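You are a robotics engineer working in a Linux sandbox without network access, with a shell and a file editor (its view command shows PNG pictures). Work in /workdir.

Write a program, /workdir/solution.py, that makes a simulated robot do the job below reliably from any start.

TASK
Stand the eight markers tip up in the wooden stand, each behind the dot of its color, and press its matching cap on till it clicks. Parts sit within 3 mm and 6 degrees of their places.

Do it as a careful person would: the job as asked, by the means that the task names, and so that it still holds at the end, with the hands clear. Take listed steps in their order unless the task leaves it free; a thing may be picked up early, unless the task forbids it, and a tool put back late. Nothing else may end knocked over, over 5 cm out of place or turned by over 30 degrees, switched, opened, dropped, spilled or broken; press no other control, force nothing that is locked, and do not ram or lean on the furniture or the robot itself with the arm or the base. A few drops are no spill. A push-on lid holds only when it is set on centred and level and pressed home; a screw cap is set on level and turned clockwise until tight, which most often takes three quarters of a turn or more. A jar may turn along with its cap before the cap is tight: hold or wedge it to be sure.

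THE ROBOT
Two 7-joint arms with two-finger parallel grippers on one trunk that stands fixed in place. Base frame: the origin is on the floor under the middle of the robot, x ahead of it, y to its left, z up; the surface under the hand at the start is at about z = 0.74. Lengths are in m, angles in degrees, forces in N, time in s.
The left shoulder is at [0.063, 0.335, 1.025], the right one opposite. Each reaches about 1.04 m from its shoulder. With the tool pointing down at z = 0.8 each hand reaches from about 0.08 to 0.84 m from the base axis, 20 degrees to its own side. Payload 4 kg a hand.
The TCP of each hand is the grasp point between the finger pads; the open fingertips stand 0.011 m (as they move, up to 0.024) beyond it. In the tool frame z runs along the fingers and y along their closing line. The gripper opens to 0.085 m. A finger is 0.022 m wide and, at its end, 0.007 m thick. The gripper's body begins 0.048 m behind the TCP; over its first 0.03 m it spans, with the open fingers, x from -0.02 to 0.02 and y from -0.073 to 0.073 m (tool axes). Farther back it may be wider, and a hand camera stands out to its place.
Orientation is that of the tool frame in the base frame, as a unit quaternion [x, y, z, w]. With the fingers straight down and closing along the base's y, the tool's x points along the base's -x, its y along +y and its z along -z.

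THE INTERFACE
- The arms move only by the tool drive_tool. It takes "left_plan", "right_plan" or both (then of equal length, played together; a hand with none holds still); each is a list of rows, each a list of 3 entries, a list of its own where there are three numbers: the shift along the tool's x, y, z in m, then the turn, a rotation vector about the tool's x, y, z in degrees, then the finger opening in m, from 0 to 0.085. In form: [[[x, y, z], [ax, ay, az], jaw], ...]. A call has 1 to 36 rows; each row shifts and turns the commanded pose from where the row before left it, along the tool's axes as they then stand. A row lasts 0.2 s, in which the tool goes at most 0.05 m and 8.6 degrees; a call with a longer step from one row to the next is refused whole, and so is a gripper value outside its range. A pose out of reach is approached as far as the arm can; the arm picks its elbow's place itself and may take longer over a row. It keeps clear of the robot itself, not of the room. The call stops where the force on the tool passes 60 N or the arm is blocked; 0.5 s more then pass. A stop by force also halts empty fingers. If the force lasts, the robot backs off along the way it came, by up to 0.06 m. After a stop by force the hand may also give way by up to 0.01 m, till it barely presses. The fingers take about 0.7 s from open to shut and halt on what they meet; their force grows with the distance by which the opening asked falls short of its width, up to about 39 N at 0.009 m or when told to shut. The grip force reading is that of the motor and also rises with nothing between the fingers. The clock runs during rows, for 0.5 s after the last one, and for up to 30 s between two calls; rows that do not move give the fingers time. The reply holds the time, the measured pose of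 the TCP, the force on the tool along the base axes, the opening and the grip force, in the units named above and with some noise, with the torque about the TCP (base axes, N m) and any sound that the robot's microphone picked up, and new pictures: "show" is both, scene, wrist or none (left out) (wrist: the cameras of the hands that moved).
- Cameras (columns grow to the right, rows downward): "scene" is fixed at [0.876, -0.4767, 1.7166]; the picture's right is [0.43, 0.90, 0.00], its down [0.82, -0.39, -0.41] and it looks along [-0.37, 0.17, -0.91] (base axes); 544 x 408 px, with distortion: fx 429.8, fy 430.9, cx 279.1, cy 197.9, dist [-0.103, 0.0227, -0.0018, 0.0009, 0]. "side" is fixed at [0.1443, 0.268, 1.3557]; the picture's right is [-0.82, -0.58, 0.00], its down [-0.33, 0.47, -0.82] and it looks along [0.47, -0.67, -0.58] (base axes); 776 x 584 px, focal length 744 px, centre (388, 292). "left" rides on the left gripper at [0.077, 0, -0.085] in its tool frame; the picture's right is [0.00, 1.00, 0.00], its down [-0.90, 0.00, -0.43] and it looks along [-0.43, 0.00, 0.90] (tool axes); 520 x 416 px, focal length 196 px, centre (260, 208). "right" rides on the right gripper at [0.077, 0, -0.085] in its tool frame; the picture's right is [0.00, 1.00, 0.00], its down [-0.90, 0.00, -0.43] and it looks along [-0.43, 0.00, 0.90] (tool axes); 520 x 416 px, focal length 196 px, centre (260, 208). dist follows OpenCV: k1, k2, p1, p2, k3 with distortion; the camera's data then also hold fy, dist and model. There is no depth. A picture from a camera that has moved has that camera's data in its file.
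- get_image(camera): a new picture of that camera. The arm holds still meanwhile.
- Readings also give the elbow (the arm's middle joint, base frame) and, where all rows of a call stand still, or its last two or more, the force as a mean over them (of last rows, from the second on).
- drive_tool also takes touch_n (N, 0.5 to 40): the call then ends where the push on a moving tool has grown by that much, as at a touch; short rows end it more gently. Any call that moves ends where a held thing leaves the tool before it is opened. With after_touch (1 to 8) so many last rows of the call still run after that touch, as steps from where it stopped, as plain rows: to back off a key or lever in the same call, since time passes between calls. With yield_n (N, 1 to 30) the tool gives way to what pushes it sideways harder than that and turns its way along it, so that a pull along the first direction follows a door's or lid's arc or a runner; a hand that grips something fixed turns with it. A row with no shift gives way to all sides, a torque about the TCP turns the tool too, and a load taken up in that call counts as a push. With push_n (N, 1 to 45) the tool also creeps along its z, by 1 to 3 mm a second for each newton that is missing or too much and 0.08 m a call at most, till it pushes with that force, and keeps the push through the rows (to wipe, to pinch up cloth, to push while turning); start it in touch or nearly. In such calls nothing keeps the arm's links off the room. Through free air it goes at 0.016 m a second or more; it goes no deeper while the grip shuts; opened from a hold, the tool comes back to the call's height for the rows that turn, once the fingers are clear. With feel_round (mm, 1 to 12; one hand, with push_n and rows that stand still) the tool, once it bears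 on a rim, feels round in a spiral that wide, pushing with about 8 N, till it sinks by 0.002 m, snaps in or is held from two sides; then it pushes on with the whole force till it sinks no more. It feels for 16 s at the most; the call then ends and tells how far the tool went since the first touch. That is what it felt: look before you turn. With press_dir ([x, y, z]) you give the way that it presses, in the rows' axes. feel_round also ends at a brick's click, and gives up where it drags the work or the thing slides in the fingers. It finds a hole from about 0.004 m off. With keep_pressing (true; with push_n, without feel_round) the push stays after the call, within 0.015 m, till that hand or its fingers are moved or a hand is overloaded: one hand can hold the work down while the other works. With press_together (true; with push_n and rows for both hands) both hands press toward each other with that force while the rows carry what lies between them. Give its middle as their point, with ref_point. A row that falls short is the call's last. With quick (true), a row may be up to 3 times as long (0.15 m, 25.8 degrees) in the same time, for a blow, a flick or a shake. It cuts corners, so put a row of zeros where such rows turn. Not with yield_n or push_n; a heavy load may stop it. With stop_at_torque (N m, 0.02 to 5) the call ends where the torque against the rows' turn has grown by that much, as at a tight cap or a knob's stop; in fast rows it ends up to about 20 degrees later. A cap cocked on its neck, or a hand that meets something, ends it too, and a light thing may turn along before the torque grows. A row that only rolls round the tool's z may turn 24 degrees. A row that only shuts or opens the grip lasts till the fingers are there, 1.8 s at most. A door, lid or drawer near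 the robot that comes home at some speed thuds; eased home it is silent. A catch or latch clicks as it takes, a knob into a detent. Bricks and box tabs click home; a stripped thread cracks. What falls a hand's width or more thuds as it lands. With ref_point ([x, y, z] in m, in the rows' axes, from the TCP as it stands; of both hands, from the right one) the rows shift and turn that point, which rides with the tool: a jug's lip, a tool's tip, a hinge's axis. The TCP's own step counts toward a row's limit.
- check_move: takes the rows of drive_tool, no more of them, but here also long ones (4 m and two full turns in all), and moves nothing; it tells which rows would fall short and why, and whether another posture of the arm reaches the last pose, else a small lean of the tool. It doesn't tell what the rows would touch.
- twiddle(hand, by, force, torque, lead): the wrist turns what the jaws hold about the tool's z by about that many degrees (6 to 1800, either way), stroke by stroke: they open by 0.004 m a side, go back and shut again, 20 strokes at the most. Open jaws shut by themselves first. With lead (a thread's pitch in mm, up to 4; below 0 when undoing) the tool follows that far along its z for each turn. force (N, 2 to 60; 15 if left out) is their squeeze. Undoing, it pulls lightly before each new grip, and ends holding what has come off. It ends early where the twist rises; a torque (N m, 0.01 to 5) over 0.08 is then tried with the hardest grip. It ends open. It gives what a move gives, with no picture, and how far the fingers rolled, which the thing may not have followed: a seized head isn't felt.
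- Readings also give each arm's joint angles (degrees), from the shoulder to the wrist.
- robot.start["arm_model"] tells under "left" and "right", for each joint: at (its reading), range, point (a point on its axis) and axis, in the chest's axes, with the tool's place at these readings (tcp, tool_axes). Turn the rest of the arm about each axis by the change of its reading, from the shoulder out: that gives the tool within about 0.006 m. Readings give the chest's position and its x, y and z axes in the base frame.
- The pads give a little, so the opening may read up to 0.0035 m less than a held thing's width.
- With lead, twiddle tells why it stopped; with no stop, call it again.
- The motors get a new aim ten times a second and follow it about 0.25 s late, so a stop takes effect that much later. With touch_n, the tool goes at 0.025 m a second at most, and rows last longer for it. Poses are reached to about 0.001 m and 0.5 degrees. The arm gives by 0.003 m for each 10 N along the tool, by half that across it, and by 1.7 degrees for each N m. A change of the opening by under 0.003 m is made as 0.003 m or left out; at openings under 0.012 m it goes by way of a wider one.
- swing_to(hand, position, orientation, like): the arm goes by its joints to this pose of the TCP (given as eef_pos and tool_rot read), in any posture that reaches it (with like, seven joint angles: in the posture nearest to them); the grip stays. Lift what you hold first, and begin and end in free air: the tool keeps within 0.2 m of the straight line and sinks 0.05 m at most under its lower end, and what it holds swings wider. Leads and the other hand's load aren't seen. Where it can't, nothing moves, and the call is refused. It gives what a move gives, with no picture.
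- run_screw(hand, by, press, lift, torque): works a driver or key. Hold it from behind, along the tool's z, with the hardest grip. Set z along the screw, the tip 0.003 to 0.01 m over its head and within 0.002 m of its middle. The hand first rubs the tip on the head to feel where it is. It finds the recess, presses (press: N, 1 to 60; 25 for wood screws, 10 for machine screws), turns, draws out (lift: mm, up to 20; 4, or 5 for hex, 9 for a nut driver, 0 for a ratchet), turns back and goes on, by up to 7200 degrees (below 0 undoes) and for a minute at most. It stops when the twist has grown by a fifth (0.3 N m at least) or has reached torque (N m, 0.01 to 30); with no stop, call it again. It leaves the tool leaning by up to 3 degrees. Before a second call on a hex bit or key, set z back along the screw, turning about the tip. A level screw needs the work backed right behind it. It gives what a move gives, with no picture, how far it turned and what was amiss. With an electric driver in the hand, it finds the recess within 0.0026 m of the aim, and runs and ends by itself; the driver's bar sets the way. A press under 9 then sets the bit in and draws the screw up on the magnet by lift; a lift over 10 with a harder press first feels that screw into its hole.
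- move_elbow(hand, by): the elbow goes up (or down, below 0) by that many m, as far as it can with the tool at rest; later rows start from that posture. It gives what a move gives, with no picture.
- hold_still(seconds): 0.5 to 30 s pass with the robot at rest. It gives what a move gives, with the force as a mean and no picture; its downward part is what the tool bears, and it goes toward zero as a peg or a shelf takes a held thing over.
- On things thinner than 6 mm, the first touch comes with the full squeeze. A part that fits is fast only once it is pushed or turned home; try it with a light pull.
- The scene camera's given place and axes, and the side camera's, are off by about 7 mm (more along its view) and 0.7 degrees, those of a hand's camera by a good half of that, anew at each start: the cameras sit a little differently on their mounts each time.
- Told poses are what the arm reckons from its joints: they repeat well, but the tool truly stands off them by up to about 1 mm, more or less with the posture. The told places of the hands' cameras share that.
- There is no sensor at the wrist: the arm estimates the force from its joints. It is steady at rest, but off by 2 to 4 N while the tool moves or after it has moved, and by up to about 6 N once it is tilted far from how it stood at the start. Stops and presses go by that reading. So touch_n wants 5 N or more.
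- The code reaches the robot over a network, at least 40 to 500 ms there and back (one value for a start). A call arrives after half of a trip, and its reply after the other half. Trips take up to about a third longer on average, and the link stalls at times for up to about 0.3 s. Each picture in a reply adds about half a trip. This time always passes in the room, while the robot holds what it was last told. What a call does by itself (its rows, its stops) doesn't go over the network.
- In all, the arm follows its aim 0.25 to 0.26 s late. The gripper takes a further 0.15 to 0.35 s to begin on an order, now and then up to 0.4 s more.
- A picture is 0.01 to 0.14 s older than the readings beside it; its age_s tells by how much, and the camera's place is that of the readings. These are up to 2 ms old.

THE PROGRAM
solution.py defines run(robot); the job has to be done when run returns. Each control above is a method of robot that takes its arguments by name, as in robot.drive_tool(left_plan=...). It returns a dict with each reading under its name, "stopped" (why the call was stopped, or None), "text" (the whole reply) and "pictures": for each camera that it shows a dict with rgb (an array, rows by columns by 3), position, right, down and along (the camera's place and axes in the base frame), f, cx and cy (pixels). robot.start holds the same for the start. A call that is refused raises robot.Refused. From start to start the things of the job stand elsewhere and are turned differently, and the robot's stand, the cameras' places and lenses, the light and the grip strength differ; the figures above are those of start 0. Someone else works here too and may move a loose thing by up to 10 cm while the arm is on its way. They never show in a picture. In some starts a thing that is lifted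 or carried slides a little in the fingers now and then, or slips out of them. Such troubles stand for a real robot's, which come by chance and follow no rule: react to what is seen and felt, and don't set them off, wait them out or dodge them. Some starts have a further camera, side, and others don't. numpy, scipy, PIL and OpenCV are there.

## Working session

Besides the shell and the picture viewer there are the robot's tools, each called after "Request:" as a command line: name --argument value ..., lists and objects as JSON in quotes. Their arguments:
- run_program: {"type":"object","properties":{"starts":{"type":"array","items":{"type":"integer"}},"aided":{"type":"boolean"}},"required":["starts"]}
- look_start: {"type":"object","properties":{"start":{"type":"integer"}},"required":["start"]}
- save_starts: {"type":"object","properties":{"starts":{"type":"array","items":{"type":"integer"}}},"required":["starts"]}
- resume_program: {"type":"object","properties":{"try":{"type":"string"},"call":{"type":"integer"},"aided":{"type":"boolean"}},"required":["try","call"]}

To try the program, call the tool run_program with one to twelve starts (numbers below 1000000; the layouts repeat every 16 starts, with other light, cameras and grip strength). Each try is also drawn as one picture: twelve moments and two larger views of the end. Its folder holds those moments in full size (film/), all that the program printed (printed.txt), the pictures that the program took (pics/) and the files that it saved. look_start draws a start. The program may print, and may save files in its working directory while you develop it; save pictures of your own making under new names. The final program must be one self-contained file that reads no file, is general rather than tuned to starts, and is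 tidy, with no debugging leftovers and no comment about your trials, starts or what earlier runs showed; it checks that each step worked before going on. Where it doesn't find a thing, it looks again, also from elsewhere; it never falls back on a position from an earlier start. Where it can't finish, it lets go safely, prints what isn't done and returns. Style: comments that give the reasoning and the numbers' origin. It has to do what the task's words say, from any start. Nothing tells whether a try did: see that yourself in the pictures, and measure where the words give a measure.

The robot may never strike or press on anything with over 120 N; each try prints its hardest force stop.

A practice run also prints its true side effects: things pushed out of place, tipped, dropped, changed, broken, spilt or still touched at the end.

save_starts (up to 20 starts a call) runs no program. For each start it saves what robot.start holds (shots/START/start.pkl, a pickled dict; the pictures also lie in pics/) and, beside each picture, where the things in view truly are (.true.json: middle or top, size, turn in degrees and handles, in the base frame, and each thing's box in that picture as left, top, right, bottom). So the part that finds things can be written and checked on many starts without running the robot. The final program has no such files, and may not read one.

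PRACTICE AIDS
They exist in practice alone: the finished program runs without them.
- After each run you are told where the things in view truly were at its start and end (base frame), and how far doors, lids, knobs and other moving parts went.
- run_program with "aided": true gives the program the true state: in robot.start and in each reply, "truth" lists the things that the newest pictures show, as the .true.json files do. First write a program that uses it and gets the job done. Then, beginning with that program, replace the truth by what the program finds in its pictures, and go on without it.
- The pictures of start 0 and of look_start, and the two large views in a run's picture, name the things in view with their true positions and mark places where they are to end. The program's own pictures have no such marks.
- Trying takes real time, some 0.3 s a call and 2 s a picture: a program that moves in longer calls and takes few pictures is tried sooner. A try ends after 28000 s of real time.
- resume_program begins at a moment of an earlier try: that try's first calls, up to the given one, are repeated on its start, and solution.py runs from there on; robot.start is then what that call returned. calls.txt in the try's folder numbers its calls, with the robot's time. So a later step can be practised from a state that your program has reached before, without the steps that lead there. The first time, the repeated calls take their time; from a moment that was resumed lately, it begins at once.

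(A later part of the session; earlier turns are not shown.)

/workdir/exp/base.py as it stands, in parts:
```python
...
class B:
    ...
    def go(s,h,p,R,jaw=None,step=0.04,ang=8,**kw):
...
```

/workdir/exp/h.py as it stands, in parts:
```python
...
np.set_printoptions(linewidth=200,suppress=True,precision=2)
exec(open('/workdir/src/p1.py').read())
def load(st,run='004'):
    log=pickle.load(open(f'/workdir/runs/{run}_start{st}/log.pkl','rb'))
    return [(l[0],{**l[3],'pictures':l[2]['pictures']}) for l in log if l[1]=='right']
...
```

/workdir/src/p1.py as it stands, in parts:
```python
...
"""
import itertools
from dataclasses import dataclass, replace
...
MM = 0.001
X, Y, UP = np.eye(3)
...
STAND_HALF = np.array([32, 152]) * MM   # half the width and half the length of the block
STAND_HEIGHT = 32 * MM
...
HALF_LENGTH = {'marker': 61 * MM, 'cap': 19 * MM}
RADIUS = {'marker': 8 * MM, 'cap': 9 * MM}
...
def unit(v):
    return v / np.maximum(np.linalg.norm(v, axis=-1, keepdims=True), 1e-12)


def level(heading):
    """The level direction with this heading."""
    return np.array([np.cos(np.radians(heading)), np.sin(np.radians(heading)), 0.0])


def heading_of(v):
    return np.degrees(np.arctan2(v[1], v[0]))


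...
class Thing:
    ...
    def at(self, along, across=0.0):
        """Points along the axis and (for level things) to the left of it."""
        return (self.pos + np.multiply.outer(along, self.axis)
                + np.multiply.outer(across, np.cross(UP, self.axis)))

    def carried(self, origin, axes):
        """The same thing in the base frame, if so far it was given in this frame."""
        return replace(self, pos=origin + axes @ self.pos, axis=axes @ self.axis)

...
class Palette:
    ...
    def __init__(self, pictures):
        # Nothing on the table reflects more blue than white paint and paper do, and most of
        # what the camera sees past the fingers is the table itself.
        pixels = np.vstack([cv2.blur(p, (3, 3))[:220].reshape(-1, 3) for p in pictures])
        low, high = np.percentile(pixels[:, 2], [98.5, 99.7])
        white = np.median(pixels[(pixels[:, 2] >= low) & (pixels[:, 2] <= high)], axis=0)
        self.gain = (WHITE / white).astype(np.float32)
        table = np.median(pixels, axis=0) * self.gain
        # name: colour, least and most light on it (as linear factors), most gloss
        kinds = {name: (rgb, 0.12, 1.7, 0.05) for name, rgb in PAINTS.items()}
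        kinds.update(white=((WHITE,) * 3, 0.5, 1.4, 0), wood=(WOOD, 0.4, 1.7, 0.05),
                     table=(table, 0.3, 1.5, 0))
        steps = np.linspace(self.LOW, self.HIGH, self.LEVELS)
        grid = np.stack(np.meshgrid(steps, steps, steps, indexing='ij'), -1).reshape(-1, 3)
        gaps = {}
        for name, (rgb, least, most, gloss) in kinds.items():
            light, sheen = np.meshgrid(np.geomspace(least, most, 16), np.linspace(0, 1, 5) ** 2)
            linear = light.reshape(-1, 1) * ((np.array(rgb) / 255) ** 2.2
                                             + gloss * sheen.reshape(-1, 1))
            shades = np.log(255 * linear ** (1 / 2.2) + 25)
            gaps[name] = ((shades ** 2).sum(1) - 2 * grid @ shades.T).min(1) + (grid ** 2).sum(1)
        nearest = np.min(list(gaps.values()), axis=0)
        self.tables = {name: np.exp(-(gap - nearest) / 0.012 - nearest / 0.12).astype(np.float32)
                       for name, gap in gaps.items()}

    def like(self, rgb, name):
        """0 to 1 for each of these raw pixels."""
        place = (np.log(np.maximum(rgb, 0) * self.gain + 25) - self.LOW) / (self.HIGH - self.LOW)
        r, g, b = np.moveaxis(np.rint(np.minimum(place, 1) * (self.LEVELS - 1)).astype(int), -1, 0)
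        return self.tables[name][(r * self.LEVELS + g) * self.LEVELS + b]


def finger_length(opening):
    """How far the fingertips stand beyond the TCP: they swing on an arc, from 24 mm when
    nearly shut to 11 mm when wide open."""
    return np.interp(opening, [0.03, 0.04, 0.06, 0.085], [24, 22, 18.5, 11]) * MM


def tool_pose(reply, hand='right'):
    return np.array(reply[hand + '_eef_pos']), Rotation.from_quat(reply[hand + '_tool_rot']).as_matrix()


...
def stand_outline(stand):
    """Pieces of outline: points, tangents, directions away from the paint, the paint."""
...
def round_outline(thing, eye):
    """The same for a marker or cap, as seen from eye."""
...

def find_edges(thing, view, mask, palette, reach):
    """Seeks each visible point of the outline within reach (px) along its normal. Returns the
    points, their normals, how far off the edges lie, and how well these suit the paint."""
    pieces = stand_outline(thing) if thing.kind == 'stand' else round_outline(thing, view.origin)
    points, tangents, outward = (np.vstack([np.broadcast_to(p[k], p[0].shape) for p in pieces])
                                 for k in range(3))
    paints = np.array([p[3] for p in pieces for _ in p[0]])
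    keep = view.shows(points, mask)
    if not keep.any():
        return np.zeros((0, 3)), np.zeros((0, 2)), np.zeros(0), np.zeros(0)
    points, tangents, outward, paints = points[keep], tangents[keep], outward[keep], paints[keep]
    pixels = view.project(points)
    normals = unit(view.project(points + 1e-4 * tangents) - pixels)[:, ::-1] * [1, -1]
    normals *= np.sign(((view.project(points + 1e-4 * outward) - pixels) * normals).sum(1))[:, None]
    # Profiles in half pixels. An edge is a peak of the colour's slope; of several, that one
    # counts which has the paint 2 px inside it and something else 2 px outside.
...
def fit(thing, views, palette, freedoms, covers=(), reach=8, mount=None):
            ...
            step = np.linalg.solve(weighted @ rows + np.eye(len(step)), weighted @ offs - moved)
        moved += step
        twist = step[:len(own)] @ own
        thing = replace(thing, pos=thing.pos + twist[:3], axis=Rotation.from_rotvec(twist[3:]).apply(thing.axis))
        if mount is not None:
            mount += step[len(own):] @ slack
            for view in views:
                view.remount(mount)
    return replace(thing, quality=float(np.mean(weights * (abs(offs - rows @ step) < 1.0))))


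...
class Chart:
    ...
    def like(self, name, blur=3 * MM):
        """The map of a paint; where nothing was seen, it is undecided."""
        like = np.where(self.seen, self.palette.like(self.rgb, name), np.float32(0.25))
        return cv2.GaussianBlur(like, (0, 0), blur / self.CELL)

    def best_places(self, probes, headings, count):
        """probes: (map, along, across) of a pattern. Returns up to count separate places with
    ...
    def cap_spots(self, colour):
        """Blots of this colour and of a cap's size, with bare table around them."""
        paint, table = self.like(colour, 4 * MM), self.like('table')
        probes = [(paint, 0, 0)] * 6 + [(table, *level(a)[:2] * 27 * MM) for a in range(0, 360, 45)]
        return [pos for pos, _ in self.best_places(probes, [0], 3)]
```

```bash
cd /workdir; python3 - <<'E'
s=open('src/p1.py').read()
s=s.replace("        table = np.median(pixels, axis=0) * self.gain\n","        self.table = np.median(pixels, axis=0) * self.gain\n").replace("table=(table, 0.3, 1.5, 0))","table=(self.table, 0.3, 1.5, 0))")
s=s.replace('''def find_edges(thing, view, mask, palette, reach):
    """Seeks each visible point of the outline within reach (px) along its normal. Returns the
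    points, their normals, how far off the edges lie, and how well these suit the paint."""
    pieces = stand_outline(thing) if thing.kind == 'stand' else round_outline(thing, view.origin)
    points, tangents, outward = (np.vstack([np.broadcast_to(p[k], p[0].shape) for p in pieces])
                                 for k in range(3))
    paints = np.array([p[3] for p in pieces for _ in p[0]])
''','''def outline(thing, eye):
    pieces = stand_outline(thing) if thing.kind == 'stand' else round_outline(thing, eye)
    return (*(np.vstack([np.broadcast_to(p[k], p[0].shape) for p in pieces]) for k in range(3)),
            np.array([p[3] for p in pieces for _ in p[0]]))


def find_edges(thing, view, mask, palette, reach):
    """Seeks each visible point of the outline within reach (px) along its normal. Returns the
    points, their normals, how far off the edges lie, and how well these suit the paint."""
    points, tangents, outward, paints = outline(thing, view.origin)
''')
s=s.replace('''    return replace(thing, quality=float(np.mean(weights * (abs(offs - rows @ step) < 1.0))))
''','''    # A scrap of outline proves little, however well it fits.
    wanted = max(len(offs), len(outline(thing, views[0].origin)[0]) / 3)
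    return replace(thing, quality=float(weights @ (abs(offs - rows @ step) < 1.0) / wanted))
''')
s=s.replace('''        return [pos for pos, _ in self.best_places(probes, [0], 3)]
''','''        return [pos for pos, _ in self.best_places(probes, [0], 3)]

    def sheets(self):
        """The lower edges (two points each) of the big white sheets that lean on easels."""
        logs = np.log(cv2.blur(self.rgb, (3, 3)) * self.palette.gain + 25)
        tint, table = logs - logs.mean(-1, keepdims=True), np.log(self.palette.table + 25)
        paper = np.linalg.norm(tint, axis=-1) < np.linalg.norm(tint - table + table.mean(), axis=-1)
        paper = np.uint8(paper & self.seen & (self.like('white') > 0.4))
        paper = cv2.morphologyEx(paper, cv2.MORPH_OPEN, np.ones((4, 4), np.uint8))
        edges = []
        for contour in cv2.findContours(paper, cv2.RETR_EXTERNAL, cv2.CHAIN_APPROX_SIMPLE)[0]:
            if cv2.contourArea(contour) * self.CELL ** 2 < 0.01:    # less than 10 by 10 cm
                continue
            corners = cv2.approxPolyDP(cv2.convexHull(contour), 3, True)[:, 0] * self.CELL + self.low
            # The hull runs anticlockwise, so its edge toward the robot is the one running to -y.
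            start, end = max(zip(corners, np.roll(corners, -1, axis=0)), key=lambda e: e[0][1] - e[1][1])
            edges.append((np.r_[start, self.height], np.r_[end, self.height]))
        return edges

    def distances(self, mask):
        """From each cell to the nearest cell of the mask."""
        return cv2.distanceTransform(np.uint8(~mask), cv2.DIST_L2, 5) * self.CELL

    def read(self, layer, points):
        cells = np.rint((points[..., :2] - self.low) / self.CELL).astype(int)
        cells = np.clip(cells, 0, np.array(layer.shape[::-1]) - 1)
        return layer[cells[..., 1], cells[..., 0]]
''')
open('src/p1.py','w').write(s)
E
cat > src/p2.py <<'E'


# ---------------------------------------------------------------- the hand and what it may hit
SHOULDER = np.array([0.063, -0.335, 1.025])
WRIST = 0.31                            # from the TCP back to where the wrist's axes meet
WRIST_REACH = 0.285, 0.715              # its distance from the shoulder, short of the elbow's ends
OPEN = 32 * MM                          # to take a part: 7 mm to spare on either side
AJAR = 26 * MM                          # to let go of it between its neighbours
ROOMY, TIGHT = 7 * MM, 1.5 * MM         # the clearance that is sought, and the least accepted


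@dataclass
class Pose:
    """A pose of the TCP. With all angles 0 the fingers point down and the camera is on the
    robot's side. lean swings the fingertips toward the heading yaw, tilt to its left. yaw is
    never wrapped, so that the last joint is turned the way that it can go."""
    pos: np.ndarray
    yaw: float
    lean: float = 0.0
    tilt: float = 0.0

    @property
    def angles(self):
        return np.array([self.yaw, self.lean, self.tilt], float)

    @property
    def axes(self):
        return Rotation.from_euler('ZXY', [self.yaw, self.tilt, 180 - self.lean], degrees=True).as_matrix()

    def moved(self, shift):
        return replace(self, pos=self.pos + shift)

    def at_height(self, z):
        return self.moved((z - self.pos[2]) * UP)

    def placing(self, local, target):
        """The same bearing, with this point of the tool frame on the target."""
        return replace(self, pos=target - self.axes @ local)

    def toward(self, goal, step, turn=7.0):
        """The poses from here (left out) to the goal, at most step and turn apart."""
        change = goal.angles - self.angles
        count = int(max(np.linalg.norm(goal.pos - self.pos) / step, np.linalg.norm(change) / turn)) + 1
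        return [Pose(self.pos + share * (goal.pos - self.pos), *(self.angles + share * change))
                for share in np.arange(1, count + 1) / count]

    def reachable(self):
        wrist = self.pos - WRIST * self.axes[:, 2] - SHOULDER
        # The last joint reads about -155 + yaw - 0.8 * (the arm's heading), and ends at +-175.
        return (WRIST_REACH[0] < np.linalg.norm(wrist) < WRIST_REACH[1]
                and abs(self.yaw - 155 - 0.8 * heading_of(wrist)) < 160)


def block(low, high, step):
    lines = [np.linspace(a, b, 2 + int(abs(b - a) / step)) for a, b in zip(low, high)]
    return np.stack(np.meshgrid(*lines), axis=-1).reshape(-1, 3)


def drum(radius, start, end, step):
    ring = np.array([radius * level(a) for a in np.arange(0, 360, np.degrees(step / radius))])
    return np.vstack([ring + z * UP for z in np.linspace(start, end, 2 + int(abs(end - start) / step))])


@functools.lru_cache
def hand_points(opening):
    """Points on the two pads and on the rest of the hand, in the tool frame. The sizes (mm) are
    the given ones and, farther back, read from pictures of the hand."""
    inner, tip = opening / 2 / MM, finger_length(opening) / MM
    pad = np.vstack([block((-11, inner, tip - back), (11, inner + 7 + back / 6, tip - back), 6)
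                     for back in np.linspace(0, 38, 7)])
    depths = np.linspace(tip - 42, -100, 11)
    widths = np.interp(depths, [-100, -70, tip - 46, tip - 38], [45, 62 + inner / 4, inner + 30, inner + 13])
    links = np.vstack([block((-18, inner, z), (18, y, z), 12) for z, y in zip(depths, widths)])
    rest = np.vstack([links, links * [1, -1, 1], drum(38, -50, -260, 14), drum(55, -260, -360, 25),
                      block((-55, -20, -120), (-30, 20, -85), 12),     # the plug
                      block((65, -13, -115), (95, 13, -85), 10),       # the camera
                      block((30, -45, -168), (75, 45, -120), 16)])     # its mount
    return np.vstack([pad, pad * [1, -1, 1]]) * MM, rest * MM


class Room:
    """Everything that stands on the table, as rounded boxes and a map of low clutter.
    All of it is solid down to the table, so a hand that comes straight down is nowhere
    tighter than at its goal."""
    CLUTTER_HEIGHT = 26 * MM            # a rack with markers in it

    def __init__(self, table, things, sheets, clutter):
        self.table, self.clutter = table, clutter
        boxes = []
        for thing in things:
            across = np.cross(UP, thing.axis) if thing.lying else np.cross(thing.axis, Y)
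            axes = np.array([thing.axis, unit(across), np.cross(thing.axis, unit(across))])
            if thing.kind == 'stand':
                boxes.append((thing.pos - STAND_HEIGHT / 2 * UP, axes, np.r_[STAND_HALF, STAND_HEIGHT / 2], 0))
            else:
                boxes.append((thing.pos, axes, (HALF_LENGTH[thing.kind] - 6 * MM) * X, RADIUS[thing.kind]))
        for start, end in sheets:
            # A sheet is 0.3 m long and leans back by some 30 degrees; it's taken as steeper.
            along = unit(end - start)
            back = np.cross(UP, along)
            rise = np.sin(np.radians(25)) * back + np.cos(np.radians(25)) * UP
            behind = np.cross(rise, along)
            boxes.append(((start + end) / 2 + 0.15 * rise + 0.05 * behind, np.array([along, rise, behind]),
                          [np.linalg.norm(end - start) / 2, 0.15, 0.05], 0))
        self.boxes = boxes

    def distance(self, points):
        least = 1.0
        if self.clutter:
            above = np.maximum(points[:, 2] - self.table - self.CLUTTER_HEIGHT, 0)
            least = np.hypot(self.clutter(points), above).min()
        for centre, axes, half, rounding in self.boxes:
            beyond = np.abs((points - centre) @ axes.T) - half
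            least = min(least, (np.linalg.norm(np.maximum(beyond, 0), axis=1)
                                + np.minimum(beyond.max(1), 0)).min() - rounding)
        return least

    def clearance(self, pose, opening, held=None):
        """How near the hand and its load come to anything. The pads are known well and have to
        work close to the table; the rest of the hand is given 3 mm more."""
        pads, rest = (pose.pos + points @ pose.axes.T for points in hand_points(round(opening, 3)))
        if pads[:, 2].min() < self.table + 0.5 * MM:
            return -1.0
        least = min(self.distance(pads), self.distance(rest) - 3 * MM, rest[:, 2].min() - self.table - 3 * MM)
        if held:
            spine = held.carried(pose.pos, pose.axes).at(np.linspace(-1, 1, 12) * HALF_LENGTH[held.kind])
            least = min(least, self.distance(spine) - RADIUS[held.kind])
        return least


def lowest(pose, opening, held=None):
    """The height of the lowest point of the hand and its load."""
    points = list(hand_points(round(opening, 3)))
    if held:
        points.append(held.at(np.array([-1, 1]) * HALF_LENGTH[held.kind]) - RADIUS[held.kind] * pose.axes[2])
    return pose.pos[2] + (np.vstack(points) @ pose.axes[2]).min()


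def lean_for(held, elevation):
    """The lean that makes a held thing point so many degrees above the hand's heading."""
    return (elevation - np.degrees(np.arctan2(-held.axis[2], -held.axis[0])) + 180) % 360 - 180


def corner_point(lean, depth):
    """Where the axis of a lying thing crosses the pads (22 mm wide, ending 24 mm beyond the TCP)
    when their lowest corner is depth below it: the middle of that line."""
    x = 6.4 * MM * lean / 45
    drop = (11 * MM - abs(x)) * abs(np.sin(np.radians(lean)))
    return np.array([x, 0, 24 * MM - (depth - drop) / np.cos(np.radians(lean))])


def same_headings(heading):
    return [yaw for yaw in heading % 360 + np.array([-360, 0, 360]) if -70 < yaw < 370]


@dataclass
class Grip:
    """A way to take a thing, in its own terms, so that it can follow a corrected sighting."""
    yaw: float                          # for a lying thing: about its heading, or the opposite
    lean: float
    pad: np.ndarray                     # the point of the tool frame ...
    along: float                        # ... that comes to this place on the thing's axis
    cost: float

    def pose(self, thing):
        yaw = self.yaw
        if thing.lying:
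            yaw += (heading_of(thing.axis) - yaw + 90) % 180 - 90
        return Pose(thing.pos, yaw, self.lean).placing(self.pad, thing.at(self.along))


def grips_for(thing, may_turn):
    """All ways to take the thing. Those that let it be turned upright (if may_turn) cost least,
    then those with little lean. A unit of cost is worth about 10 degrees of lean."""
    depth = RADIUS[thing.kind] - 1.5 * MM       # the pads stay 1.5 mm off the table
    # A marker is held at its centre of mass. A cap is held near its closed end, so that its
    # mouth stands clear of the pads.
    along = -3 * MM if thing.kind == 'marker' else 6 * MM
    yaws = range(-30, 346, 15)
    if thing.lying:
        heading = heading_of(thing.axis)
        grips = [Grip(yaw, -45, corner_point(-45, depth), along, -6) for yaw in same_headings(heading) if may_turn]
        slides = (0, -8 * MM, 8 * MM) if thing.kind == 'marker' else (-along,)
        return grips + [Grip(yaw, lean, corner_point(lean, depth), along + slide, abs(lean) / 10 + abs(slide) * 50)
                        for yaw in same_headings(heading) + same_headings(heading + 180)
                        for lean in (0, 10, -10, 20, -20, 30, -30, 40, -40) for slide in slides]
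    if thing.kind == 'marker':
        return [Grip(yaw, 45, corner_point(-45, depth), along, 0) for yaw in yaws]
    # From above the pads cover the upper half of a cap.
    upper = 10 * MM * np.sign(thing.axis[2])
    grips = [Grip(yaw, lean, 14 * MM * UP, upper, abs(lean) / 10)
             for yaw in yaws for lean in (0, 10, -10, 20, -20, 30, -30)]
    if thing.axis[2] < 0:                       # mouth up: to be laid down first
        grips += [Grip(yaw, -45, corner_point(45, depth), -3 * MM, -6) for yaw in yaws]
    return grips


# ---------------------------------------------------------------- the arm
class Setback(Exception):
    """A step didn't go as planned. Looking again may mend it."""


class Arm:
    """The right arm. Each call starts from the measured pose, so errors don't add up."""
    GUARD = 8                           # a touch: above the 2 to 4 N of error in the force reading

    def __init__(self, robot):
        self.robot, self.reply = robot, robot.start
        self.jaw, self.yaw = 0.085, 0.0
        self.clicked = False

    @property
    def pose(self):
        pos, axes = tool_pose(self.reply)
        yaw, tilt, pitch = Rotation.from_matrix(axes).as_euler('ZXY', degrees=True)
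        return Pose(pos, self.yaw + (yaw - self.yaw + 180) % 360 - 180, (360 - pitch) % 360 - 180, tilt)

    @property
    def width(self):
        return self.reply['right_gripper_width']

    @property
    def holding(self):
        return self.jaw == 0 and 11 * MM < self.width < 22 * MM

    @property
    def push(self):
        return self.reply['right_contact_force'][2]

    def rows(self, path):
        return [[(a.axes.T @ (b.pos - a.pos)).tolist(),
                 Rotation.from_matrix(a.axes.T @ b.axes).as_rotvec(degrees=True).tolist(), self.jaw]
                for a, b in zip([self.pose] + path, path)]

    def drive(self, rows, **options):
        self.reply = self.robot.drive_tool(right_plan=rows, **options)
        heard = self.reply['text'].partition('heard')[2].partition('\n')[0]
        self.clicked |= 'snap' in heard or 'click' in heard

    def follow(self, path, **options):
        """Goes along the poses, one a row. Returns whether it got through without a stop."""
        rows = self.rows(path)
        for first in range(0, len(rows), 36):
            self.drive(rows[first:first + 36], **options)
            self.yaw = path[min(first + 35, len(path) - 1)].yaw
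            if self.reply['stopped']:
                # Of the yaws along the way, that one was reached which matches the reading.
                self.yaw = min(path[first:first + 36], key=lambda p: np.linalg.norm(p.axes - self.pose.axes)).yaw
                return False
        return True

    def is_at(self, goal, slack=4 * MM):
        pose = self.pose
        return np.linalg.norm(pose.pos - goal.pos) < slack and abs(pose.angles - goal.angles).max() < 500 * slack

    def can_follow(self, path):
        sparse = path[::-(len(path) // 30 + 1)][::-1]
        return 'fall short' not in self.robot.check_move(right_plan=self.rows(sparse))['text']

    def settle_at(self, goal):
        """Makes up for the millimetre by which a move misses its goal."""
        for _ in range(3):
            if self.is_at(goal, 0.6 * MM):
                break
            self.follow(self.pose.toward(goal, 10 * MM, 3))

    def shift(self, by, step=10 * MM):
        return self.follow(self.pose.toward(self.pose.moved(by), step))

    def lower_to(self, goal, gently=6 * MM):
        """Goes down to the goal, feeling for a touch; the last bit in small steps, since a stop
        takes a quarter of a second. Returns how far above the goal it ended."""
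        near = goal.moved(gently * UP)
        path = self.pose.toward(near, 5 * MM) if self.pose.pos[2] > near.pos[2] else []
        self.follow(path + (path[-1] if path else self.pose).toward(goal, 1.5 * MM), touch_n=self.GUARD)
        return self.pose.pos[2] - goal.pos[2]

    def set_jaw(self, opening):
        self.jaw = opening
        self.drive([[[0, 0, 0], [0, 0, 0], opening]])

    def snapshot(self):
        self.drive([[[0, 0, 0], [0, 0, 0], self.jaw]], show='wrist')
        return self.reply

    def park_left(self):
        """The left hand starts over the work. It waits out of the way, beside its shoulder."""
        pos, axes = tool_pose(self.reply, 'left')
        way = axes.T @ (np.array([0.33, 0.33, max(pos[2], 1.1)]) - pos)
        count = int(np.linalg.norm(way) / 0.04) + 1
        self.reply = self.robot.drive_tool(left_plan=[[(way / count).tolist(), [0, 0, 0], 0.085]] * count)
E
sed -i 's/^import itertools$/import functools/' src/p1.py
```

```text
(no output)
```

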